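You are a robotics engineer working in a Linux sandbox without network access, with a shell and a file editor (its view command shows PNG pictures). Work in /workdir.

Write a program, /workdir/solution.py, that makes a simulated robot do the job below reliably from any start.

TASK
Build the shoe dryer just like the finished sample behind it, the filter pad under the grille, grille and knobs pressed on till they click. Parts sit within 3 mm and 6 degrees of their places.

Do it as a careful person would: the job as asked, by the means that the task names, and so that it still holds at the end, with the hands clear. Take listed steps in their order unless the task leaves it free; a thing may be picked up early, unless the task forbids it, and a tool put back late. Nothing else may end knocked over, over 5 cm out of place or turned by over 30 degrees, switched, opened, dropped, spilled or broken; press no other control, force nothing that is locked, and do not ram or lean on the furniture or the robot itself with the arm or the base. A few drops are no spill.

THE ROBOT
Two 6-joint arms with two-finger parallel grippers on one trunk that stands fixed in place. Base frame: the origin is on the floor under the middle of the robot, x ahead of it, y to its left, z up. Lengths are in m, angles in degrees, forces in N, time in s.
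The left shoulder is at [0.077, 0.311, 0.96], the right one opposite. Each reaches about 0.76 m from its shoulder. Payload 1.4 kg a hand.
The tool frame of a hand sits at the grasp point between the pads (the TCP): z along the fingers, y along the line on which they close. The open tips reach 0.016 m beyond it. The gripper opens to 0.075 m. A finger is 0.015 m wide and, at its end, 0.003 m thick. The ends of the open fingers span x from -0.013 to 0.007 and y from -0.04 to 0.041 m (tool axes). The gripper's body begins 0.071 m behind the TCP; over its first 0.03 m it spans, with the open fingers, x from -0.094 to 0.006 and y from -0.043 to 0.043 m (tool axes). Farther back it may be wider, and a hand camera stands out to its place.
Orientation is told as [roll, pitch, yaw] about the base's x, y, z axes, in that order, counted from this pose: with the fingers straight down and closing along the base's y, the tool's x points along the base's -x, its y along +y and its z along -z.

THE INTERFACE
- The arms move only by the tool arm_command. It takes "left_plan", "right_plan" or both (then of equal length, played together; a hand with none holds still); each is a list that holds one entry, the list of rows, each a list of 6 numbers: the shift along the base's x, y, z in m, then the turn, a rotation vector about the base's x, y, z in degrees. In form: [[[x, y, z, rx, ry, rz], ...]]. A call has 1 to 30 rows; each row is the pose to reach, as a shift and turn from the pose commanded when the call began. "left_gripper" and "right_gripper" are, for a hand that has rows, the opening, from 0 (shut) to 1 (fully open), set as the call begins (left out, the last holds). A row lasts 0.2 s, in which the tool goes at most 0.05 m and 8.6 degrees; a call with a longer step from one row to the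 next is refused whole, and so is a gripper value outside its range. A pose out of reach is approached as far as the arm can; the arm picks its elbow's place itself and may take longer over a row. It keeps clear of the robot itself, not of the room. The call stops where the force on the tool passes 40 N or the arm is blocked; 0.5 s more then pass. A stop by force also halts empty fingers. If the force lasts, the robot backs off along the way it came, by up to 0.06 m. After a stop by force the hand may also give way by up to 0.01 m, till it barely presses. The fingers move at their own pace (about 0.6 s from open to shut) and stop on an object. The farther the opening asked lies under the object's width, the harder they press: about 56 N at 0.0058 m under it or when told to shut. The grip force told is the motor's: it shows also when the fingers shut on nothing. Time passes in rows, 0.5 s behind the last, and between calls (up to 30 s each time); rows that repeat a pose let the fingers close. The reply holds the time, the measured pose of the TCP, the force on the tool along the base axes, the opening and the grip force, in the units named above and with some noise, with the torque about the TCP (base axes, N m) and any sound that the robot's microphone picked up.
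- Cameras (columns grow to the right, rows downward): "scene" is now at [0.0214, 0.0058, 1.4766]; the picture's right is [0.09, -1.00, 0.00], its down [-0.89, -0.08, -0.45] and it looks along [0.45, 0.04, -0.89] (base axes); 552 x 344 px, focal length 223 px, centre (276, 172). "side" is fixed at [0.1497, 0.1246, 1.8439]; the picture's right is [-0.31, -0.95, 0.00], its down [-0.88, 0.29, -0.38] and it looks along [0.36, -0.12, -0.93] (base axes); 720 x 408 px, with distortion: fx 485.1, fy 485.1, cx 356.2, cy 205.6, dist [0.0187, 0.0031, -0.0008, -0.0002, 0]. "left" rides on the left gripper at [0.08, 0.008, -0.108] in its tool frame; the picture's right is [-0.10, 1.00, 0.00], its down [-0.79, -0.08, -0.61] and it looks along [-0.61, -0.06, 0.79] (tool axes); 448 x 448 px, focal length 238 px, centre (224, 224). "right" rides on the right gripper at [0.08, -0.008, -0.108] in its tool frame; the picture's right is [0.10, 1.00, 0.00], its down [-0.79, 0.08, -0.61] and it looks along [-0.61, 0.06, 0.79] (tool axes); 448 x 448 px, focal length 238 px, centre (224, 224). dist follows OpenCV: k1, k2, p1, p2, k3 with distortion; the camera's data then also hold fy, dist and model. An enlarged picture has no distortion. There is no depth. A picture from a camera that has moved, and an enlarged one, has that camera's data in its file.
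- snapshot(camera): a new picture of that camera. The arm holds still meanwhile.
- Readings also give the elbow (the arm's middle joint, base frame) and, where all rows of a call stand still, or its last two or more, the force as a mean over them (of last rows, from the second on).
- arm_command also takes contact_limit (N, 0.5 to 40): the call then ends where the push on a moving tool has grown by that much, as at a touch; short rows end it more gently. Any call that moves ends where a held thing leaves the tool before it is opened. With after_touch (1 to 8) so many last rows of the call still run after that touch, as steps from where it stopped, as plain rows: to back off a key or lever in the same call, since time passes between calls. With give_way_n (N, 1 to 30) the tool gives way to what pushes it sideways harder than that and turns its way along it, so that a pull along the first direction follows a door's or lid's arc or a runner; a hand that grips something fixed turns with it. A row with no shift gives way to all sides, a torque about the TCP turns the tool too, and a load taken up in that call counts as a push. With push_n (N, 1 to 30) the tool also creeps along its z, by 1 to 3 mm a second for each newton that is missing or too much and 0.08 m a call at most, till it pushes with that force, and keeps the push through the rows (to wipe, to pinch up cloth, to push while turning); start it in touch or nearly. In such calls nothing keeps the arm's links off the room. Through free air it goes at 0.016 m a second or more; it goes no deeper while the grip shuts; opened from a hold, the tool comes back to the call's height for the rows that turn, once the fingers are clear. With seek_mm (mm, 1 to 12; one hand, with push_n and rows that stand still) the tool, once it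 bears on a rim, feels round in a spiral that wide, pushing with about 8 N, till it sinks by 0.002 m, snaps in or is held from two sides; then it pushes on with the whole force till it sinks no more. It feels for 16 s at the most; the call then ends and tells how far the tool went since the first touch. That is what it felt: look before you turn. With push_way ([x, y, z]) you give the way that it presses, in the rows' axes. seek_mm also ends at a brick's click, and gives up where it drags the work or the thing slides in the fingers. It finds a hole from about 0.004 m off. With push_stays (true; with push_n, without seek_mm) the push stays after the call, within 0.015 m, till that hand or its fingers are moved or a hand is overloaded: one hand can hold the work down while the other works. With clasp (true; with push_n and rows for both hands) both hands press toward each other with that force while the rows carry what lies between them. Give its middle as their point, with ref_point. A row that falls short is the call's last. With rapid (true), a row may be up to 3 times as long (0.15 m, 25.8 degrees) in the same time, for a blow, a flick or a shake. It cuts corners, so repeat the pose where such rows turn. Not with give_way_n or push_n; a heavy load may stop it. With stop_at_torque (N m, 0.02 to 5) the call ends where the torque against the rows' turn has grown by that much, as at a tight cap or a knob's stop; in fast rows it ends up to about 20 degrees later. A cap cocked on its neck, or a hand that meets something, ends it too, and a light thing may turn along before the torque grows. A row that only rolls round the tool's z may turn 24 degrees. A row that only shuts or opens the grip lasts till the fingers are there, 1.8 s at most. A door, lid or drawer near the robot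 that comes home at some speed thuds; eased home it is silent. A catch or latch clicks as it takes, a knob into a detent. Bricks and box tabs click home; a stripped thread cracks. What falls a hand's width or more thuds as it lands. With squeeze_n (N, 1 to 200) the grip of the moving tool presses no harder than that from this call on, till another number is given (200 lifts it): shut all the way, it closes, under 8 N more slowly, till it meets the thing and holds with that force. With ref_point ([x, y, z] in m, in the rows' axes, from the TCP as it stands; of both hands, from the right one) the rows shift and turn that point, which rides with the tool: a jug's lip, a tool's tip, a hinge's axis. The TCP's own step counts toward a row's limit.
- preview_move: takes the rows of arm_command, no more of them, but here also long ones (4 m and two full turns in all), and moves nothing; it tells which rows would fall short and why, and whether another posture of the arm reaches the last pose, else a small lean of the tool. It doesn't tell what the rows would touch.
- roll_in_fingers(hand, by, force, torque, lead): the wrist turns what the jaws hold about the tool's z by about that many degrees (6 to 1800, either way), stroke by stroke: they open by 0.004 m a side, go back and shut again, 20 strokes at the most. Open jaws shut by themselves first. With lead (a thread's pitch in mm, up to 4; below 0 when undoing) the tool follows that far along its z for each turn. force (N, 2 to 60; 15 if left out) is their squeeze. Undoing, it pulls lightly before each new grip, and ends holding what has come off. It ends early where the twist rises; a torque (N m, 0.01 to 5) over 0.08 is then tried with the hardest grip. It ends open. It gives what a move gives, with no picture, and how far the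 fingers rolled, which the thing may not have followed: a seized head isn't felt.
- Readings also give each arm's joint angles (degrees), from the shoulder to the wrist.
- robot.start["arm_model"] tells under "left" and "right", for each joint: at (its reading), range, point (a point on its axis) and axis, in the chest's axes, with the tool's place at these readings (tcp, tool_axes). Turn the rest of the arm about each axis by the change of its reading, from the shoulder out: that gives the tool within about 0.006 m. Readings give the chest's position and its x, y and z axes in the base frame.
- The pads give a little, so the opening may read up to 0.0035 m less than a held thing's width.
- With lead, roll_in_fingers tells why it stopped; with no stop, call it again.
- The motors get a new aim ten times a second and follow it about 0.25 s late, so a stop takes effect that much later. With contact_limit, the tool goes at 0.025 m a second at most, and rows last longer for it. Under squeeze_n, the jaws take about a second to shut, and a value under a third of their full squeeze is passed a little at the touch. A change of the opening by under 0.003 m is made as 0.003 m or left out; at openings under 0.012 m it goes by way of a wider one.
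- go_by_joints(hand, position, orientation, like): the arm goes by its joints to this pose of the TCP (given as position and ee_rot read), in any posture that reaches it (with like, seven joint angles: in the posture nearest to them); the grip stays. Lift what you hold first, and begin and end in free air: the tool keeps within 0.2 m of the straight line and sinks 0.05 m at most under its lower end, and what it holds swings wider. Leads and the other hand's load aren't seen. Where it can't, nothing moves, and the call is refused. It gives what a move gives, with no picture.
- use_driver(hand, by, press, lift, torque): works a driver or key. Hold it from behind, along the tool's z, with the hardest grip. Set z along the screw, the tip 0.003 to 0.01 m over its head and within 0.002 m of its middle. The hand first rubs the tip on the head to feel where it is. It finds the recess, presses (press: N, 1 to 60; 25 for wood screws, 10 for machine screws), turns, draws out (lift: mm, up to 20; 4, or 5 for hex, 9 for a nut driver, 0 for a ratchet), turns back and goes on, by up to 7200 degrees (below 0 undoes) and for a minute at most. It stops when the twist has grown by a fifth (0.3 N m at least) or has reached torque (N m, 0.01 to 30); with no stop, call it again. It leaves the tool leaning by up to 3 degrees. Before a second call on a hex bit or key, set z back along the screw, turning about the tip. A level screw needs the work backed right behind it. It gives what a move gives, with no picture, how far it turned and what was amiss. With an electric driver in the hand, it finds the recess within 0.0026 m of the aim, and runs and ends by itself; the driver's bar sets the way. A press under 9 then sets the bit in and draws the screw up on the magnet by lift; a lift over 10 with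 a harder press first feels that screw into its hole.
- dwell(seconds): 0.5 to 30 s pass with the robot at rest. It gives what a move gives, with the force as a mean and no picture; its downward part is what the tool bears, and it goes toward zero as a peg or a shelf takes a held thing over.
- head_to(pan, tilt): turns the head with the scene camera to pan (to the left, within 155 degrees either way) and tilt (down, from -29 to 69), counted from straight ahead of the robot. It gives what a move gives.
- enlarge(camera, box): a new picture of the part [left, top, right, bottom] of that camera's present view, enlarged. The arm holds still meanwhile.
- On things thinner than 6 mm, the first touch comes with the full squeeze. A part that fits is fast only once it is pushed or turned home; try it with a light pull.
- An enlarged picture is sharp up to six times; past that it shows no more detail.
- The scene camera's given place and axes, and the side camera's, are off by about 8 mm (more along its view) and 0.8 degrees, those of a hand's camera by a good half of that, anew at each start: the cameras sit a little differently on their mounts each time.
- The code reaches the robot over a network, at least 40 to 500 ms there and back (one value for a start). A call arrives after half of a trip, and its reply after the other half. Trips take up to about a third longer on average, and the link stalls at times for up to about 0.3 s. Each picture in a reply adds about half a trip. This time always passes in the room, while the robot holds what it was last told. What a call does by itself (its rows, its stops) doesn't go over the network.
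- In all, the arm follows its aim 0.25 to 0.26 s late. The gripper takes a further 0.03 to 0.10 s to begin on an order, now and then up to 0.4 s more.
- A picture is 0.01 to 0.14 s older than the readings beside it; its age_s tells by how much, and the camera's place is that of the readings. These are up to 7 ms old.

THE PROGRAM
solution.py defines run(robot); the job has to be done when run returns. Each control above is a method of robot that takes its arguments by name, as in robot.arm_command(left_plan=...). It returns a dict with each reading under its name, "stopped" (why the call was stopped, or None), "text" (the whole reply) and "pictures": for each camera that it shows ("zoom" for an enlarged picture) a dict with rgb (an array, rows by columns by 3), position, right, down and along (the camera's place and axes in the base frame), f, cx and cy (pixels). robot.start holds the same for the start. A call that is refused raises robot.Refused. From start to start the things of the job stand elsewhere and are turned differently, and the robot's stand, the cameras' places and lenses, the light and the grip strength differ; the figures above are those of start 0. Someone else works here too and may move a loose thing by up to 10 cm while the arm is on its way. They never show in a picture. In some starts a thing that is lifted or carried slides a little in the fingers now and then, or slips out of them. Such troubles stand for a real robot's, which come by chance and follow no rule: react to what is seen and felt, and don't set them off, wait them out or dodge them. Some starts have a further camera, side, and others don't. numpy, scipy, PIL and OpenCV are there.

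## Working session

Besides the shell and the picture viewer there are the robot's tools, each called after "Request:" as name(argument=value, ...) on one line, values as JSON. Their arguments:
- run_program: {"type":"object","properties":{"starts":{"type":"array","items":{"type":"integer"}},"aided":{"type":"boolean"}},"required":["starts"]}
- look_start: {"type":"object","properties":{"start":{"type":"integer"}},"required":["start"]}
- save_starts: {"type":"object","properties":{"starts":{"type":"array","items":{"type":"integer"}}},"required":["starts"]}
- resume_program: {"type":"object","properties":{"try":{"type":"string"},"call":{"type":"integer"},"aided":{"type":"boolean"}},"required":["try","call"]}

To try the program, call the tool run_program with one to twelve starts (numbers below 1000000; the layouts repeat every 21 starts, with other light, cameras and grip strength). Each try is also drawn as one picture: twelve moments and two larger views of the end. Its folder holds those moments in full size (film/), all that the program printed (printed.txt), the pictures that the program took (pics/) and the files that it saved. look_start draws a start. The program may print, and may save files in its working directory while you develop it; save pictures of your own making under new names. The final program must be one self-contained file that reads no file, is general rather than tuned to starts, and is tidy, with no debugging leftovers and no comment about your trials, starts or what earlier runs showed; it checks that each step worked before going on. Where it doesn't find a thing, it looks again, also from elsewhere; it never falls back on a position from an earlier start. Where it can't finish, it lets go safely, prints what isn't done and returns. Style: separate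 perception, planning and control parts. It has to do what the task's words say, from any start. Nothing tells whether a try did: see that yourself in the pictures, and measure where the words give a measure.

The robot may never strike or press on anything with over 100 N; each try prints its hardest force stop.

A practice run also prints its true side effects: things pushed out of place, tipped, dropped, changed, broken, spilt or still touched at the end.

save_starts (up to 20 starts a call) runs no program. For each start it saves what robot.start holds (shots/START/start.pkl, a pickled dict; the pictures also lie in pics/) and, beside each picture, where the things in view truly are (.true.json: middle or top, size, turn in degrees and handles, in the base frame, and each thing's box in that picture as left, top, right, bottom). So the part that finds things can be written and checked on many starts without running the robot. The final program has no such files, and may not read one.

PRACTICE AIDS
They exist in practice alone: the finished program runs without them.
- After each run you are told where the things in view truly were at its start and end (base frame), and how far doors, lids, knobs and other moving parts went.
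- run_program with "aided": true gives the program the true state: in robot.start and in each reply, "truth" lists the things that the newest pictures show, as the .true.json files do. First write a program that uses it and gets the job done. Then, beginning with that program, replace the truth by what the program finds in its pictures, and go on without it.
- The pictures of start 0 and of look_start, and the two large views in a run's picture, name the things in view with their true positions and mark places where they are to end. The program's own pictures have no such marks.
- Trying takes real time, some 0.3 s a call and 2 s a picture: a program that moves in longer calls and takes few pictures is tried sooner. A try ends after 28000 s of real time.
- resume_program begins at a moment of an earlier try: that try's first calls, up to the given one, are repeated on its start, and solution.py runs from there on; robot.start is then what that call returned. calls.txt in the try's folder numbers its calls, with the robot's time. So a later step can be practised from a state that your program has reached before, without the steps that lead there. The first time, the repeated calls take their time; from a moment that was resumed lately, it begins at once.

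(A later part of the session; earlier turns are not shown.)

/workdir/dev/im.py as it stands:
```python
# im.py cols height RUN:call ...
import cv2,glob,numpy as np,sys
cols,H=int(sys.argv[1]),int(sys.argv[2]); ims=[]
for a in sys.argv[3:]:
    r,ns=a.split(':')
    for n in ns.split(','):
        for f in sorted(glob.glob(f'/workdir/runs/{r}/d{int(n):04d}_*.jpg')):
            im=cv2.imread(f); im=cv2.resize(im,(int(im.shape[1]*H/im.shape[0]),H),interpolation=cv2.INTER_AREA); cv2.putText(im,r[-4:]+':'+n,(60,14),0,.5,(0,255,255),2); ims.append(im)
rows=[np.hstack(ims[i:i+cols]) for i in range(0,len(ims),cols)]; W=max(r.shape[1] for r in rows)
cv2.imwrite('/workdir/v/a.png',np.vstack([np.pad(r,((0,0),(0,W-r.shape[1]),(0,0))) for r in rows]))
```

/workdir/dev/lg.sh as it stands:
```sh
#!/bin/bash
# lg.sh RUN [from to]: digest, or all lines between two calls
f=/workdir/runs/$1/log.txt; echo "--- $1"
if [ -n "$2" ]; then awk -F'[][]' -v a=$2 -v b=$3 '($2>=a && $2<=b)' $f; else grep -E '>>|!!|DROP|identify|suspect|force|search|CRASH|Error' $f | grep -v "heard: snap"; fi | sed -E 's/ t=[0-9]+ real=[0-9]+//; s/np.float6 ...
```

Request:
run_program(starts=[35,9,4,8,28,33,32,22,26], aided=true)

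```text
start 35: the program ran to its end; ended at 1192 s after 743 calls; force stops 0; side effects: none; picture: runs/027_start35/film.png
truly, at the start (base frame, m): long duct middle [0.534, 0.258, 0.807], turned 27.0 degrees; long duct middle [0.492, -0.115, 0.807], turned -114.0 degrees; short duct middle [0.756, 0.151, 0.787], turned -85.0 degrees; short duct middle [0.47, -0.047, 0.787], turned 48.0 degrees; shoe nozzle middle [0.783, -0.239, 0.763], turned -56.0 degrees; shoe nozzle middle [0.563, 0.149, 0.763], turned -175.0 degrees; mitten nozzle middle [0.578, 0.38, 0.769], turned 163.0 degrees; mitten nozzle middle [0.693, -0.255, 0.769], turned -91.0 degrees; filter pad middle [0.47, -0.193, 0.749], turned 143.0 degrees; cedar block middle [0.544, -0.346, 0.762], turned 106.0 degrees; filter grille middle [0.461, 0.044, 0.746], turned -21.0 degrees; heat knob middle [0.519, 0.329, 0.749], turned 29.0 degrees; timer knob middle [0.533, -0.419, 0.749], turned -145.0 degrees; dryer base middle [0.62, -0.02, 0.771], turned -90.0 degrees
truly, at the end (base frame, m): long duct middle [0.65, 0.073, 0.837], turned 90.0 degrees; long duct middle [0.65, 0.011, 0.837], turned -90.0 degrees; short duct middle [0.65, -0.113, 0.817], turned -90.0 degrees; short duct middle [0.65, -0.051, 0.817], turned 90.0 degrees; shoe nozzle middle [0.64, 0.011, 0.913], turned -90.0 degrees; shoe nozzle middle [0.64, 0.073, 0.913], turned -90.0 degrees; mitten nozzle middle [0.65, -0.112, 0.879], turned 90.0 degrees; mitten nozzle middle [0.651, -0.05, 0.879], turned -90.0 degrees; filter pad middle [0.588, 0.05, 0.779], turned 90.0 degrees; cedar block middle [0.589, -0.02, 0.792], turned 90.0 degrees; filter grille middle [0.588, 0.05, 0.796], turned 90.0 degrees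; heat knob middle [0.588, -0.068, 0.8], turned 28.0 degrees; timer knob middle [0.588, -0.118, 0.8], turned -101.0 degrees
[743] end t=1192 real=871 cpu=69 337MB
[743] The shoe dryer is built.

start 9: the program ran to its end; ended at 1597 s after 863 calls; force stops 9, the hardest at 40 N; side effects: none; picture: runs/027_start9/film.png
truly, at the start (base frame, m): long duct middle [0.517, 0.505, 0.807], turned -90.0 degrees; long duct middle [0.633, 0.008, 0.807], turned 172.0 degrees; short duct middle [0.503, 0.346, 0.787], turned 96.0 degrees; short duct middle [0.336, -0.191, 0.787], turned 139.0 degrees; shoe nozzle middle [0.73, -0.105, 0.763], turned 175.0 degrees; shoe nozzle middle [0.361, 0.254, 0.763], turned -152.0 degrees; mitten nozzle middle [0.63, 0.075, 0.769], turned -67.0 degrees; mitten nozzle middle [0.373, -0.255, 0.769], turned 8.0 degrees; filter pad middle [0.375, -0.067, 0.749], turned 11.0 degrees; cedar block middle [0.503, -0.171, 0.762], turned -36.0 degrees; filter grille middle [0.344, 0.142, 0.746], turned -110.0 degrees; heat knob middle [0.378, 0.457, 0.749], turned 149.0 degrees; timer knob middle [0.314, -0.284, 0.749], turned 164.0 degrees; dryer base middle [0.52, 0.08, 0.771], turned -90.0 degrees
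truly, at the end (base frame, m): long duct middle [0.55, 0.173, 0.837], turned -90.0 degrees; long duct middle [0.55, 0.111, 0.837], turned 91.0 degrees; short duct middle [0.55, 0.049, 0.817], turned 90.0 degrees; short duct middle [0.55, -0.013, 0.817], turned 90.0 degrees; shoe nozzle middle [0.73, -0.105, 0.763], turned 175.0 degrees; shoe nozzle middle [0.54, 0.173, 0.913], turned -90.0 degrees; mitten nozzle middle [0.549, -0.012, 0.879], turned -90.0 degrees; mitten nozzle middle [0.55, 0.049, 0.879], turned 90.0 degrees; filter pad middle [0.488, 0.15, 0.779], turned 90.0 degrees; cedar block middle [0.488, 0.08, 0.792], turned -90.0 degrees; filter grille middle [0.488, 0.15, 0.796], turned 90.0 degrees; heat knob middle [0.488, 0.032, 0.8], turned 135.0 degrees; timer knob middle [0.488, -0.018, 0.8], turned -168.0 degrees
[863] end t=1585 real=1106 cpu=76 323MB
[863] Not done: shoe nozzle.

start 4: the program ran to its end; ended at 1156 s after 695 calls; force stops 0; side effects: none; picture: runs/027_start4/film.png
truly, at the start (base frame, m): long duct middle [0.476, 0.162, 0.807], turned 35.0 degrees; long duct middle [0.353, -0.19, 0.807], turned -18.0 degrees; short duct middle [0.549, 0.289, 0.787], turned -102.0 degrees; short duct middle [0.635, -0.023, 0.787], turned -17.0 degrees; shoe nozzle middle [0.477, -0.33, 0.763], turned 10.0 degrees; shoe nozzle middle [0.344, 0.372, 0.763], turned -169.0 degrees; mitten nozzle middle [0.677, 0.094, 0.769], turned 171.0 degrees; mitten nozzle middle [0.489, -0.396, 0.769], turned -73.0 degrees; filter pad middle [0.395, -0.062, 0.749], turned -34.0 degrees; cedar block middle [0.624, -0.312, 0.762], turned -148.0 degrees; filter grille middle [0.363, 0.094, 0.746], turned -10.0 degrees;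 heat knob middle [0.425, 0.327, 0.749], turned -124.0 degrees; timer knob middle [0.389, -0.418, 0.749], turned -35.0 degrees
truly, at the end (base frame, m): long duct middle [0.55, 0.073, 0.837], turned 90.0 degrees; long duct middle [0.55, 0.011, 0.837], turned -90.0 degrees; short duct middle [0.55, -0.051, 0.817], turned -90.0 degrees; short duct middle [0.55, -0.113, 0.817], turned -90.0 degrees; shoe nozzle middle [0.54, 0.011, 0.913], turned -90.0 degrees; shoe nozzle middle [0.54, 0.074, 0.913], turned -90.0 degrees; mitten nozzle middle [0.551, -0.112, 0.879], turned 90.0 degrees; mitten nozzle middle [0.551, -0.051, 0.879], turned -90.0 degrees; filter pad middle [0.488, 0.05, 0.779], turned 90.0 degrees; cedar block middle [0.488, -0.02, 0.792], turned -90.0 degrees; filter grille middle [0.488, 0.05, 0.796], turned -90.0 degrees; heat knob middle [0.488, -0.068, 0.8], turned -171.0 degrees; timer knob middle [0.488, -0.118, 0.8], turned -21.0 degrees
[695] end t=1154 real=852 cpu=75 613MB
[695] The shoe dryer is built.

start 8: the program ran to its end; ended at 1103 s after 594 calls; force stops 0; side effects: none; picture: runs/027_start8/film.png
truly, at the start (base frame, m): long duct middle [0.691, 0.027, 0.807], turned 70.0 degrees; long duct middle [0.563, -0.488, 0.807], turned 125.0 degrees; short duct middle [0.357, -0.282, 0.787], turned -119.0 degrees; short duct middle [0.602, -0.307, 0.787], turned -95.0 degrees; shoe nozzle middle [0.263, -0.284, 0.763], turned -107.0 degrees; shoe nozzle middle [0.491, 0.091, 0.763], turned -38.0 degrees; mitten nozzle middle [0.476, -0.021, 0.769], turned -32.0 degrees; mitten nozzle middle [0.352, -0.452, 0.769], turned 171.0 degrees; filter pad middle [0.325, -0.379, 0.749], turned -138.0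 degrees; cedar block middle [0.492, -0.487, 0.762], turned -61.0 degrees; filter grille middle [0.346, -0.116, 0.746], turned 13.0 degrees; heat knob middle [0.35, -0.031, 0.749], turned 45.0 degrees; timer knob middle [0.294, -0.508, 0.749], turned -102.0 degrees; dryer base middle [0.47, -0.27, 0.771], turned -90.0 degrees
truly, at the end (base frame, m): long duct middle [0.5, -0.239, 0.837], turned 90.0 degrees; long duct middle [0.5, -0.177, 0.837], turned 90.0 degrees; short duct middle [0.5, -0.301, 0.817], turned 90.0 degrees; short duct middle [0.5, -0.363, 0.817], turned -90.0 degrees; shoe nozzle middle [0.49, -0.177, 0.913], turned -90.0 degrees; shoe nozzle middle [0.49, -0.239, 0.913], turned -90.0 degrees; mitten nozzle middle [0.5, -0.363, 0.879], turned -90.0 degrees; mitten nozzle middle [0.499, -0.301, 0.879], turned -90.0 degrees; filter pad middle [0.438, -0.2, 0.779], turned -89.0 degrees; cedar block middle [0.438, -0.27, 0.792], turned 90.0 degrees; filter grille middle [0.438, -0.2, 0.796], turned 90.0 degrees; heat knob middle [0.438, -0.318, 0.8], turned -44.0 degrees; timer knob middle [0.438, -0.368, 0.8], turned -118.0 degrees; folded football shirt middle [0.425, 0.607, 0.791], turned -90.0 degrees; folded football shirt middle [0.42, 0.608, 0.771], turned -89.0 degrees; folded football shirt middle [0.419, 0.603, 0.75], turned -91.0 degrees
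[594] end t=1101 real=808 cpu=81 630MB
[594] The shoe dryer is built.

start 28: the program ran to its end; ended at 1424 s after 742 calls; force stops 0; side effects: none; picture: runs/027_start28/film.png
truly, at the start (base frame, m): long duct middle [0.678, 0.13, 0.807], turned 3.0 degrees; long duct middle [0.476, -0.239, 0.807], turned -57.0 degrees; short duct middle [0.5, -0.039, 0.787], turned -170.0 degrees; short duct middle [0.476, -0.587, 0.787], turned 136.0 degrees; shoe nozzle middle [0.646, -0.448, 0.763], turned -75.0 degrees; shoe nozzle middle [0.533, 0.125, 0.763], turned 63.0 degrees; mitten nozzle middle [0.409, -0.186, 0.769], turned -127.0 degrees; mitten nozzle middle [0.557, -0.465, 0.769], turned 88.0 degrees; filter pad middle [0.57, -0.395, 0.749], turned -121.0 degrees; cedar block middle [0.484, -0.31, 0.762], turned -50.0 degrees; filter grille middle [0.459, -0.118, 0.746], turned -1.0 degrees; heat knob middle [0.57, 0.061, 0.749], turned -97.0 degrees; timer knob middle [0.477, -0.518, 0.749], turned 89.0 degrees
truly, at the end (base frame, m): long duct middle [0.65, -0.089, 0.837], turned -90.0 degrees; long duct middle [0.65, -0.027, 0.837], turned -90.0 degrees; short duct middle [0.65, -0.151, 0.817], turned 90.0 degrees; short duct middle [0.65, -0.213, 0.817], turned 90.0 degrees; shoe nozzle middle [0.64, -0.026, 0.913], turned -90.0 degrees; shoe nozzle middle [0.64, -0.088, 0.913], turned -90.0 degrees; mitten nozzle middle [0.651, -0.15, 0.879], turned -90.0 degrees; mitten nozzle middle [0.651, -0.212, 0.879], turned 90.0 degrees; filter pad middle [0.588, -0.05, 0.779], turned -89.0 degrees; cedar block middle [0.588, -0.12, 0.792], turned -90.0 degrees; filter grille middle [0.588, -0.05, 0.796], turned -90.0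 degrees; heat knob middle [0.588, -0.168, 0.8], turned -159.0 degrees; timer knob middle [0.588, -0.218, 0.8], turned -122.0 degrees
[742] end t=1419 real=993 cpu=69 490MB
[742] The shoe dryer is built.

start 33: the program ran to its end; ended at 1409 s after 773 calls; force stops 1, the hardest at 40 N; side effects: none; picture: runs/027_start33/film.png
truly, at the start (base frame, m): long duct middle [0.468, 0.264, 0.807], turned 179.0 degrees; long duct middle [0.692, -0.334, 0.807], turned -168.0 degrees; short duct middle [0.589, 0.246, 0.787], turned -45.0 degrees; short duct middle [0.553, -0.336, 0.787], turned -11.0 degrees; shoe nozzle middle [0.419, -0.167, 0.763], turned -55.0 degrees; shoe nozzle middle [0.499, -0.021, 0.763], turned -49.0 degrees; mitten nozzle middle [0.736, 0.128, 0.769], turned -46.0 degrees; mitten nozzle middle [0.514, -0.542, 0.769], turned 108.0 degrees; filter pad middle [0.501, -0.119, 0.749], turned -67.0 degrees; cedar block middle [0.492, -0.31, 0.762], turned 98.0 degrees; filter grille middle [0.604, 0.092, 0.746], turned 97.0 degrees; heat knob middle [0.456, 0.157, 0.749], turned -67.0 degrees; timer knob middle [0.448, -0.422, 0.749], turned -70.0 degrees; dryer base middle [0.62, -0.12, 0.771], turned -90.0 degrees
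truly, at the end (base frame, m): long duct middle [0.65, -0.027, 0.837], turned 90.0 degrees; long duct middle [0.65, -0.089, 0.837], turned -90.0 degrees; short duct middle [0.65, -0.213, 0.817], turned -90.0 degrees; short duct middle [0.65, -0.151, 0.817], turned 90.0 degrees; shoe nozzle middle [0.64, -0.026, 0.913], turned -90.0 degrees; shoe nozzle middle [0.64, -0.088, 0.913], turned -90.0 degrees; mitten nozzle middle [0.651, -0.213, 0.879], turned -90.0 degrees; mitten nozzle middle [0.65, -0.151, 0.879], turned 90.0 degrees; filter pad middle [0.588, -0.05, 0.779], turned -90.0 degrees; cedar block middle [0.588, -0.12, 0.792], turned 90.0 degrees; filter grille middle [0.588, -0.05, 0.796], turned 90.0 degrees; heat knob middle [0.588, -0.168, 0.8], turned -158.0 degrees; timer knob middle [0.588, -0.218, 0.8], turned 62.0 degrees
[773] end t=1407 real=1030 cpu=69 338MB
[773] The shoe dryer is built.

start 32: the program ran to its end; ended at 1239 s after 691 calls; force stops 0; side effects: none; picture: runs/027_start32/film.png
truly, at the start (base frame, m): long duct middle [0.399, 0.288, 0.807], turned 51.0 degrees; long duct middle [0.594, -0.309, 0.807], turned 119.0 degrees; short duct middle [0.663, 0.107, 0.787], turned 97.0 degrees; short duct middle [0.432, -0.426, 0.787], turned 115.0 degrees; shoe nozzle middle [0.47, -0.249, 0.763], turned 164.0 degrees; shoe nozzle middle [0.631, 0.387, 0.763], turned -30.0 degrees; mitten nozzle middle [0.468, 0.33, 0.769], turned -19.0 degrees; mitten nozzle middle [0.697, -0.299, 0.769], turned -15.0 degrees; filter pad middle [0.429, -0.128, 0.749], turned -83.0 degrees; cedar block middle [0.717, -0.08, 0.762], turned 86.0 degrees; filter grille middle [0.4, 0.086, 0.746], turned -94.0 degrees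; heat knob middle [0.491, 0.147, 0.749], turned -52.0 degrees; timer knob middle [0.414, -0.303, 0.749], turned -92.0 degrees; dryer base middle [0.57, -0.02, 0.771], turned -90.0 degrees
truly, at the end (base frame, m): long duct middle [0.6, 0.073, 0.837], turned 90.0 degrees; long duct middle [0.6, 0.011, 0.837], turned 89.0 degrees; short duct middle [0.6, -0.113, 0.817], turned 90.0 degrees; short duct middle [0.6, -0.051, 0.817], turned 90.0 degrees; shoe nozzle middle [0.59, 0.011, 0.913], turned -91.0 degrees; shoe nozzle middle [0.59, 0.072, 0.913], turned -90.0 degrees; mitten nozzle middle [0.601, -0.051, 0.879], turned 90.0 degrees; mitten nozzle middle [0.601, -0.112, 0.879], turned -90.0 degrees; filter pad middle [0.537, 0.049, 0.789], turned -90.0 degrees; cedar block middle [0.538, -0.02, 0.792], turned -91.0 degrees; filter grille middle [0.4, 0.086, 0.746], turned -94.0 degrees; heat knob middle [0.538, -0.068, 0.8], turned -80.0 degrees; timer knob middle [0.538, -0.118, 0.8], turned 58.0 degrees
[691] end t=1228 real=927 cpu=91 452MB
[691] Not done: filter pad, filter grille.

start 22: the program ran to its end; ended at 1431 s after 708 calls; force stops 0; side effects: sd duct0 on the floor; picture: runs/027_start22/film.png
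truly, at the start (base frame, m): long duct middle [0.731, -0.032, 0.807], turned 176.0 degrees; long duct middle [0.5, -0.426, 0.807], turned 123.0 degrees; short duct middle [0.516, 0.075, 0.787], turned 144.0 degrees; short duct middle [0.575, -0.4, 0.787], turned -18.0 degrees; shoe nozzle middle [0.4, -0.144, 0.763], turned 53.0 degrees; shoe nozzle middle [0.628, 0.01, 0.763], turned 89.0 degrees; mitten nozzle middle [0.532, 0.223, 0.769], turned 91.0 degrees; mitten nozzle middle [0.512, -0.517, 0.769], turned 162.0 degrees; filter pad middle [0.499, -0.353, 0.749], turned -103.0 degrees; cedar block middle [0.441, -0.204, 0.762], turned -100.0 degrees; filter grille middle [0.424, -0.032, 0.746], turned -158.0 degrees; heat knob middle [0.47, 0.166, 0.749], turned -86.0 degrees; timer knob middle [0.428, -0.33, 0.749], turned 34.0 degrees; dryer base middle [0.57, -0.17, 0.771], turned -90.0 degrees; folded football shirt middle [0.525, 0.707, 0.791], turned -90.0 degrees; folded football shirt middle [0.52, 0.708, 0.771], turned -89.0 degrees
truly, at the end (base frame, m): long duct middle [0.257, 0.106, 0.012], turned -128.0 degrees; long duct middle [0.6, -0.077, 0.837], turned 90.0 degrees; short duct middle [0.6, -0.201, 0.817], turned 91.0 degrees; short duct middle [0.6, -0.263, 0.817], turned -90.0 degrees; shoe nozzle middle [0.59, -0.077, 0.913], turned -90.0 degrees; shoe nozzle middle [0.628, 0.01, 0.763], turned 89.0 degrees; mitten nozzle middle [0.601, -0.263, 0.879], turned 91.0 degrees; mitten nozzle middle [0.601, -0.2, 0.879], turned -89.0 degrees; filter pad middle [0.538, -0.1, 0.779], turned 90.0 degrees; cedar block middle [0.538, -0.17, 0.792], turned -90.0 degrees; filter grille middle [0.538, -0.1, 0.796], turned -90.0 degrees; heat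 knob middle [0.538, -0.218, 0.8], turned 123.0 degrees; timer knob middle [0.538, -0.268, 0.8], turned 35.0 degrees
[708] end t=1413 real=1033 cpu=130 432MB
[708] Not done: long duct, shoe nozzle.

start 26: the program ran to its end; ended at 1126 s after 777 calls; force stops 0; side effects: none; picture: runs/027_start26/film.png
truly, at the start (base frame, m): long duct middle [0.705, 0.023, 0.807], turned -23.0 degrees; long duct middle [0.589, -0.271, 0.807], turned 8.0 degrees; short duct middle [0.581, 0.153, 0.787], turned -2.0 degrees; short duct middle [0.361, -0.432, 0.787], turned -110.0 degrees; shoe nozzle middle [0.419, -0.137, 0.763], turned 161.0 degrees; shoe nozzle middle [0.57, 0.336, 0.763], turned -40.0 degrees; mitten nozzle middle [0.623, 0.228, 0.769], turned 160.0 degrees; mitten nozzle middle [0.431, -0.469, 0.769], turned -160.0 degrees; filter pad middle [0.483, -0.297, 0.749], turned 39.0 degrees; cedar block middle [0.372, -0.325, 0.762], turned -143.0 degrees; filter grille middle [0.409, -0.016, 0.746], turned 6.0 degrees; heat knob middle [0.482, 0.232, 0.749], turned -113.0 degrees; timer knob middle [0.484, -0.366, 0.749], turned 54.0 degrees; dryer base middle [0.57, -0.07, 0.771], turned -90.0 degrees
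truly, at the end (base frame, m): long duct middle [0.6, -0.039, 0.837], turned -90.0 degrees; long duct middle [0.6, 0.023, 0.837], turned 90.0 degrees; short duct middle [0.6, -0.163, 0.817], turned -90.0 degrees; short duct middle [0.6, -0.101, 0.817], turned -90.0 degrees; shoe nozzle middle [0.59, -0.039, 0.913], turned -91.0 degrees; shoe nozzle middle [0.59, 0.023, 0.913], turned -90.0 degrees; mitten nozzle middle [0.6, -0.163, 0.879], turned 90.0 degrees; mitten nozzle middle [0.601, -0.101, 0.879], turned -90.0 degrees; filter pad middle [0.538, 0.0, 0.779], turned 89.0 degrees; cedar block middle [0.538, -0.07, 0.792], turned -89.0 degrees; filter grille middle [0.538, 0.0, 0.796], turned -91.0 degrees; heat knob middle [0.538, -0.118, 0.8], turned -68.0 degrees; timer knob middle [0.538, -0.168, 0.8], turned 113.0 degrees
[777] end t=1126 real=903 cpu=67 331MB
[777] The shoe dryer is built.
```

```bash
cd /workdir && for s in 35 4 8 28 33 26; do W=130 dev/lg.sh 027_start$s | grep -v -E 'end cpu|is built|missing 13 found 13'; done; W=130 dev/lg.sh 027_start9 | head -30
```

```text
--- 027_start35
[680] >> Setback: the fingers don't get round the shoe nozzle.
[743] forces [1.4 3.1 6.7 7.8]
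--- 027_start4
[56] >> Setback: the filter pad has shifted too far in the fingers.
[695] forces [1.3 3.1 5.9 8.4]
--- 027_start8
[479] >> Setback: the shoe nozzle stands otherwise than planned.
[545] >> Setback: the shoe nozzle stands otherwise than planned.
[594] forces [1.1 2.4 4.7 5.8]
--- 027_start28
[742] forces [1.3 3. 6.3 7.3]
--- 027_start33
[457] !! [] stopped in row 7 (left hand): the force on the tool passed its limit at 40 N (the readings are from after the stop); t
[457] >> Setback: the left arm was stopped (stopped in row 7 (left hand): the force on the tool passed its limit at 40 N (the read
[773] forces [1.3 2.7 7.1 8.6]
--- 027_start26
[133] !! [] stopped in row 5 (left hand): the arm was blocked (hand on something outside); the commanded pose is now the measured 
[133] >> Setback: the left arm was stopped (stopped in row 5 (left hand): the arm was blocked (hand on something outside); the com
[777] forces [1.2 2.7 6.1 6.6]
--- 027_start9
[14] search: missing 13 found 13 still []
[60] >> Setback: the filter pad has shifted too far in the fingers.
[682] force right [-25.5 -5.7 3.8] ['pick', 'reach_for', 'come_to']
[683] force right [-25.4 -5.3 5.2] ['pick', 'reach_for', 'come_to']
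[684] !! [] stopped in row 2 (right hand): the force on the tool passed its limit at 40 N (the readings are from after the stop); 
[684] >> Setback: the right arm was stopped (stopped in row 2 (right hand): the force on the tool passed its limit at 40 N (the re
[703] !! [] stopped in row 5 (right hand): the force on the tool passed its limit at 40 N (the readings are from after the stop); 
[703] >> Setback: the right arm was stopped (stopped in row 5 (right hand): the force on the tool passed its limit at 40 N (the re
[721] !! [] stopped in row 7 (right hand): the force on the tool passed its limit at 40 N (the readings are from after the stop); 
[721] >> Setback: the right arm was stopped (stopped in row 7 (right hand): the force on the tool passed its limit at 40 N (the re
[736] force right [-28.1 -6. 5.2] ['pick', 'reach_for', 'come_to']
[738] force right [-24.7 -6. 3.] ['pick', 'reach_for', 'come_to']
[740] force right [-13.8 -2.6 0.5] ['pick', 'reach_for', 'come_to']
[741] force right [-35. -8.4 3.1] ['pick', 'reach_for', 'come_to']
[743] !! [] stopped in row 3 (right hand): the force on the tool passed its limit at 40 N (the readings are from after the stop); 
[743] >> Setback: the right arm was stopped (stopped in row 3 (right hand): the force on the tool passed its limit at 40 N (the re
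[758] !! [] stopped in row 8 (right hand): the force on the tool passed its limit at 40 N (the readings are from after the stop); 
[758] >> Setback: the right arm was stopped (stopped in row 8 (right hand): the force on the tool passed its limit at 40 N (the re
[775] >> Setback: the shoe nozzle stands otherwise than planned.
[790] force right [-21.9 -5.9 -0.4] ['pick', 'reach_for', 'come_to']
[791] !! [] stopped in row 2 (right hand): the force on the tool passed its limit at 40 N (the readings are from after the stop); 
[791] >> Setback: the right arm was stopped (stopped in row 2 (right hand): the force on the tool passed its limit at 40 N (the re
[809] !! [] stopped in row 8 (right hand): the force on the tool passed its limit at 40 N (the readings are from after the stop); 
[809] >> Setback: the right arm was stopped (stopped in row 8 (right hand): the force on the tool passed its limit at 40 N (the re
[826] !! [] stopped in row 8 (right hand): the force on the tool passed its limit at 40 N (the readings are from after the stop); 
[826] >> Setback: the right arm was stopped (stopped in row 8 (right hand): the force on the tool passed its limit at 40 N (the re
[839] force right [-17. -2.2 0.4] ['pick', 'reach_for', 'come_to']
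[840] !! [] stopped in row 3 (right hand): the force on the tool passed its limit at 40 N (the readings are from after the stop); 
[840] >> Setback: the right arm was stopped (stopped in row 3 (right hand): the force on the tool passed its limit at 40 N (the re
```

```bash
cd /workdir && W=130 dev/lg.sh 027_start32 | head -24; W=130 dev/lg.sh 027_start22 | head -20
```

```text
--- 027_start32
[14] search: missing 13 found 13 still []
[94] >> Setback: the filter pad doesn't sit right.
[104] identify filter pad 0.72 at [545.4 54.8 760.2] tilt 4 e[7. 2.3 -26.4] t21 6s
[143] search: missing 1 found [('filter pad', [532.0, 53.0, 788.0], (1.0))] still []
[146] identify filter pad 0.66 at [552.6 61.6 754.] tilt 40 e[14.3 9. -32.5] t21 8s
[691] >> end cpu=91 452MB
[691] forces [1.4 2.8 6.2 6.7]
[691] >> Not done: filter pad, filter grille.
--- 027_start22
[16] search: missing 13 found 13 still []
[584] !! [] stopped in row 6 (right hand): the held thing left the tool; the commanded pose is now the measured one
[584] >> Setback: the right arm was stopped (stopped in row 6 (right hand): the held thing left the tool; the commanded pose is no
[585] !! ['heard: thud, thud'] None
[593] search: missing 1 found [] still ['long duct']
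[593] suspect long duct [590.7 -233.2 752.2] e[-22.9 -152.8 -30.] t0
[596] identify long duct 0.52 at [532.7 -220.7 776.9] tilt 99 e[-81. -140.8 -72.3] t0 11s
[620] search: missing 1 found [] still ['long duct']
[620] suspect long duct [573.6 -229.6 752.2] e[-40.1 -149.4 -30.] t0
[623] identify long duct 0.51 at [472.3 -205.7 868.5] tilt 145 e[-141.6 -126.3 19.3] t0 9s
[680] search: missing 1 found [] still ['long duct']
[680] suspect long duct [581.6 -204.6 752.2] e[-32.2 -124.3 -30.] t0
[683] identify long duct 0.86 at [615.2 -188.8 787.4] tilt 94 e[1.3 -108.2 -61.8] t0 9s
[708] >> end cpu=130 432MB
[708] forces [1.4 3. 5.8 7.2]
[708] >> Not done: long duct, shoe nozzle.
```

```bash
cd /workdir && W=200 dev/lg.sh 027_start32 50 106;  W=200 dev/lg.sh 027_start22 565 590; W=200 dev/lg.sh 027_start33 448 470
```

```text
--- 027_start32
[50] look 0.90 moved [-0.7 -1.9 2.1 -0. 0.1 -0.7] e[-0.5 -2.5 2.1] t0 tool err 
[53] look 0.83 moved [-0. 0.6 0.6 0.1 0.3 0.4] e[-0.5 -1.9 2.7] t0 tool err [-0.1 1.4 -0. -0. 0.3 0.6]
[56] hold 0.81 [-0.6 -0.1 -1. 0.2 3.9 -0.1] w 0.0319
[60] seat 0.75 [1.4 -0.8 37.9 1.5 -0.1 0.3] dhold [0.1 0. 0.6 1.] e[0.6 0.9 -1.1] t4
[68] seat 0.77 [1.5 1.6 25.2 -0.9 -0.3 0.4] dhold [0. 0.3 -0.7 -0.7] e[0.8 1.7 -0.8] t5
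[76] seat 0.76 [0.7 1.8 24. 0. -0.2 0.2] dhold [0. 0.1 -0.1 0.] e[1. 1.8 -0.9] t5
[85] seat 0.77 [0.3 0.1 24.2 0.1 -0.2 0.1] dhold [-0. -0. 0.1 0.] e[0.5 1. -0.7] t5
[86] lower 24.2 13:8.0/2,0N True [-0.7 0.1]
[89] seat 0.67/0.70 [0.3 0.7 16.9 -2.1 -0.3 -0.] dhold [-0. 0.1 -0.8 -2.] e[0.6 1. -0.] t6
[94] left 0.60/0.83 [-1.3 -4.1 11.7 -21.4 2.1 -0.4] dhold False e[0.3 0.3 1.1] t21
[94] >> Setback: the filter pad doesn't sit right.
[104] identify filter pad 0.72 at [545.4 54.8 760.2] tilt 4 e[7. 2.3 -26.4] t21 6s
[105] == heat knob left seat cost 2.0 w 28 tilt 35>35 from [491.9 149.7 737.6] to [540.9 -64.5 788.6]
--- 027_start22
[573] == long duct right seat cost 1.5 w 32 tilt 30>30 from [454.1 87.3 752.3] to [614.6 -142.6 782.2]
[577] look 0.97 moved [-3.5 1.5 1.2 0.4 0.4 0.3] e[-3.1 0.6 1.2] t0 tool err 
[580] look 0.88 moved [-0.1 0.4 0.2 -0.1 0. -0.1] e[-3.2 1.1 1.4] t0 tool err [-0.4 0.7 1.2 -0.3 0.2 0.1]
[583] hold 0.95 [-0.5 -0. -1.4 0.2 -0.3 -0.1] w 0.031
[584] !! [] stopped in row 6 (right hand): the held thing left the tool; the commanded pose is now the measured one
[584] >> Setback: the right arm was stopped (stopped in row 6 (right hand): the held thing left the tool; the commanded pose is now the measured one).
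[585] !! ['heard: thud, thud'] None
--- 027_start33
[449] == mitten nozzle left table cost 3.0 w 22 tilt 55>55 from [728.2 136.3 753.1] to [451.7 128.8 753.2]
[452] look 0.95 moved [-0.3 2.9 -3.1 0.2 0.1 -4.] e[0.2 3. -3.2] t0 tool err 
[456] look 0.80 moved [10.2 -1.4 -0.8 0.2 0.3 0.1] e[10.6 1.6 -4.] t0 tool err [10.3 -2.4 1. 0.2 0.1 0.2]
[457] !! [] stopped in row 7 (left hand): the force on the tool passed its limit at 40 N (the readings are from after the stop); the commanded pose is now the measured one
[457] >> Setback: the left arm was stopped (stopped in row 7 (left hand): the force on the tool passed its limit at 40 N (the readings are from after the stop); the commanded pose is now the measured 
[464] == mitten nozzle left table cost 3.7 w 22 tilt 59>60 from [730.5 133.2 749.1] to [451.7 128.8 753.2]
[468] look 0.89 moved [-3.8 2.3 0.3 -0.2 -0.2 1.3] e[0. 3.3 -3.8] t0 tool err 
```

```bash
cd /workdir && W=170 dev/lg.sh 027_start9 670 780 | grep -v -E '!!|Setback: the right'; W=170 dev/lg.sh 027_start35 660 700; python3 dev/im.py 2 380 027_start32:85,89,94 027_start33:456
```

```text
--- 027_start9
[674] == shoe nozzle right table skewed cost 3.6 w 64 tilt 52>52 from [741.1 -113. 741.2] to [371.6 290.9 741.2]
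[677] look 0.91 moved [4.6 4.2 -1.1 0.2 0.3 -1.] e[4.1 4.3 -1.2] t0 tool err 
[680] look 0.85 moved [7.3 1.5 -1.1 -0.1 0. -0.] e[11.4 5.9 -2.3] t0 tool err [7.4 1. -0.9 0.2 -0.2 -0.]
[682] force right [-25.5 -5.7 3.8] ['pick', 'reach_for', 'come_to']
[683] force right [-25.4 -5.3 5.2] ['pick', 'reach_for', 'come_to']
[691] == shoe nozzle right table skewed cost 4.3 w 67 tilt 46>46 from [743. -113.4 738.9] to [354.7 131.2 741.2]
[694] look 0.94 moved [2.7 4.5 1. 0.2 0.1 -0.4] e[4.3 4.2 -1.4] t0 tool err 
[701] look 0.90 moved [5.9 0.9 0.6 -0.3 -0.3 -0.2] e[10.1 5.2 -0.8] t0 tool err [6.8 0.4 -12.7 -0.3 -0.3 -0.1]
[710] == shoe nozzle right table skewed cost 4.2 w 66 tilt 58>58 from [741.6 -113.2 740.4] to [357.8 -107.7 741.2]
[713] look 0.89 moved [4.2 3.7 -0.1 0.2 0.4 0.] e[4.4 3.6 -0.9] t0 tool err 
[720] look 0.86 moved [11.3 1.8 -0.8 -0.2 0.1 -0.1] e[15.7 5.5 -1.8] t0 tool err [9.5 0.9 -16. -0.4 0.6 -0.1]
[728] == shoe nozzle right table skewed cost 4.6 w 64 tilt 52>52 from [742.8 -113.4 739.4] to [371.6 290.9 741.2]
[731] look 0.93 moved [3. 4.7 0.6 0.2 -0.1 -0.5] e[4.4 4.5 -1.3] t0 tool err 
[735] look 0.86 moved [8.5 1.8 -0.9 -0.2 -0.1 -0.2] e[12.9 6.4 -2.2] t0 tool err [8.5 1.7 -0.6 -0.3 -0.4 0.1]
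[736] force right [-28.1 -6. 5.2] ['pick', 'reach_for', 'come_to']
[738] force right [-24.7 -6. 3.] ['pick', 'reach_for', 'come_to']
[740] force right [-13.8 -2.6 0.5] ['pick', 'reach_for', 'come_to']
[741] force right [-35. -8.4 3.1] ['pick', 'reach_for', 'come_to']
[742] look 0.62 moved [5.4 -2.4 -0.3 0.1 0.1 0.2] e[18.3 4. -2.5] t0 tool err [20.4 0.5 17.3 0.6 -2.5 0.3]
[750] == shoe nozzle right table skewed cost 5.0 w 64 tilt 52>52 from [743.6 -113.5 738.6] to [371.6 290.9 741.2]
[753] look 0.94 moved [2.1 4.9 1.5 0.1 0. -0.8] e[4.3 4.5 -1.2] t0 tool err 
[757] look 0.85 moved [8.3 1.5 -0.5 -0.1 -0.2 -0.5] e[12.7 6.1 -1.7] t0 tool err [8.5 1.9 0.8 -0.3 -0.4 -0.6]
[765] == shoe nozzle right table skewed cost 4.8 w 66 tilt 58>58 from [742.5 -113.3 739.5] to [357.8 -107.7 741.2]
[768] look 0.92 moved [3.9 4.5 0.7 0.2 0.3 -0.] e[4.9 4.4 -1.] t0 tool err 
[775] look 0.86 moved [13.9 1.2 -0.2 -0.2 -0.3 -0.4] e[18.8 5.6 -1.2] t0 tool err [14.8 0.5 -6.2 -0.1 -0.7 -0.5]
[775] >> Setback: the shoe nozzle stands otherwise than planned.
--- 027_start35
[666] look 0.52 moved [-1. 0.3 0.3 -0. 0.2 0.3] e[3.9 2.7 -2.4] t0 tool err [8.1 0.3 2.6 0.2 -0.2 0.5]
[673] look 0.53 moved [-0.8 0.6 0.4 -0.1 0.1 0.6] e[4.2 2.9 -2.3] t0 tool err [8. 0.4 0.4 -0.3 -0.1 0.4]
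[680] look 0.59 moved [0.9 1.2 0.3 -0.1 0.2 -0.] e[5.8 3.7 -2.4] t0 tool err [6.1 1.4 -5.2 0.2 0.8 0.]
[680] >> Setback: the fingers don't get round the shoe nozzle.
[685] == shoe nozzle right table skewed cost 4.4 w 54 tilt 57>58 from [798.7 -236.8 723.8] to [484.9 190.1 726.2]
[688] look 0.84 moved [-1.5 4.7 0.3 0.1 -0.2 0.3] e[1.2 3.4 -2.2] t0 tool err 
[693] look 0.56 moved [0.4 -0.2 0. -0.1 0. -0.2] e[1.6 3.3 -2.1] t0 tool err [0.9 -0.8 1.4 -0.2 -0.1 -0.3]
[696] hold 0.50/0.71 [-1.9 1. 3.4 8.5 1.5 5.6] w 0.0339
[699] hold 0.71/0.71 [0.7 -0.1 -0.8 0.3 -1.2 0.3] w 0.0339
```

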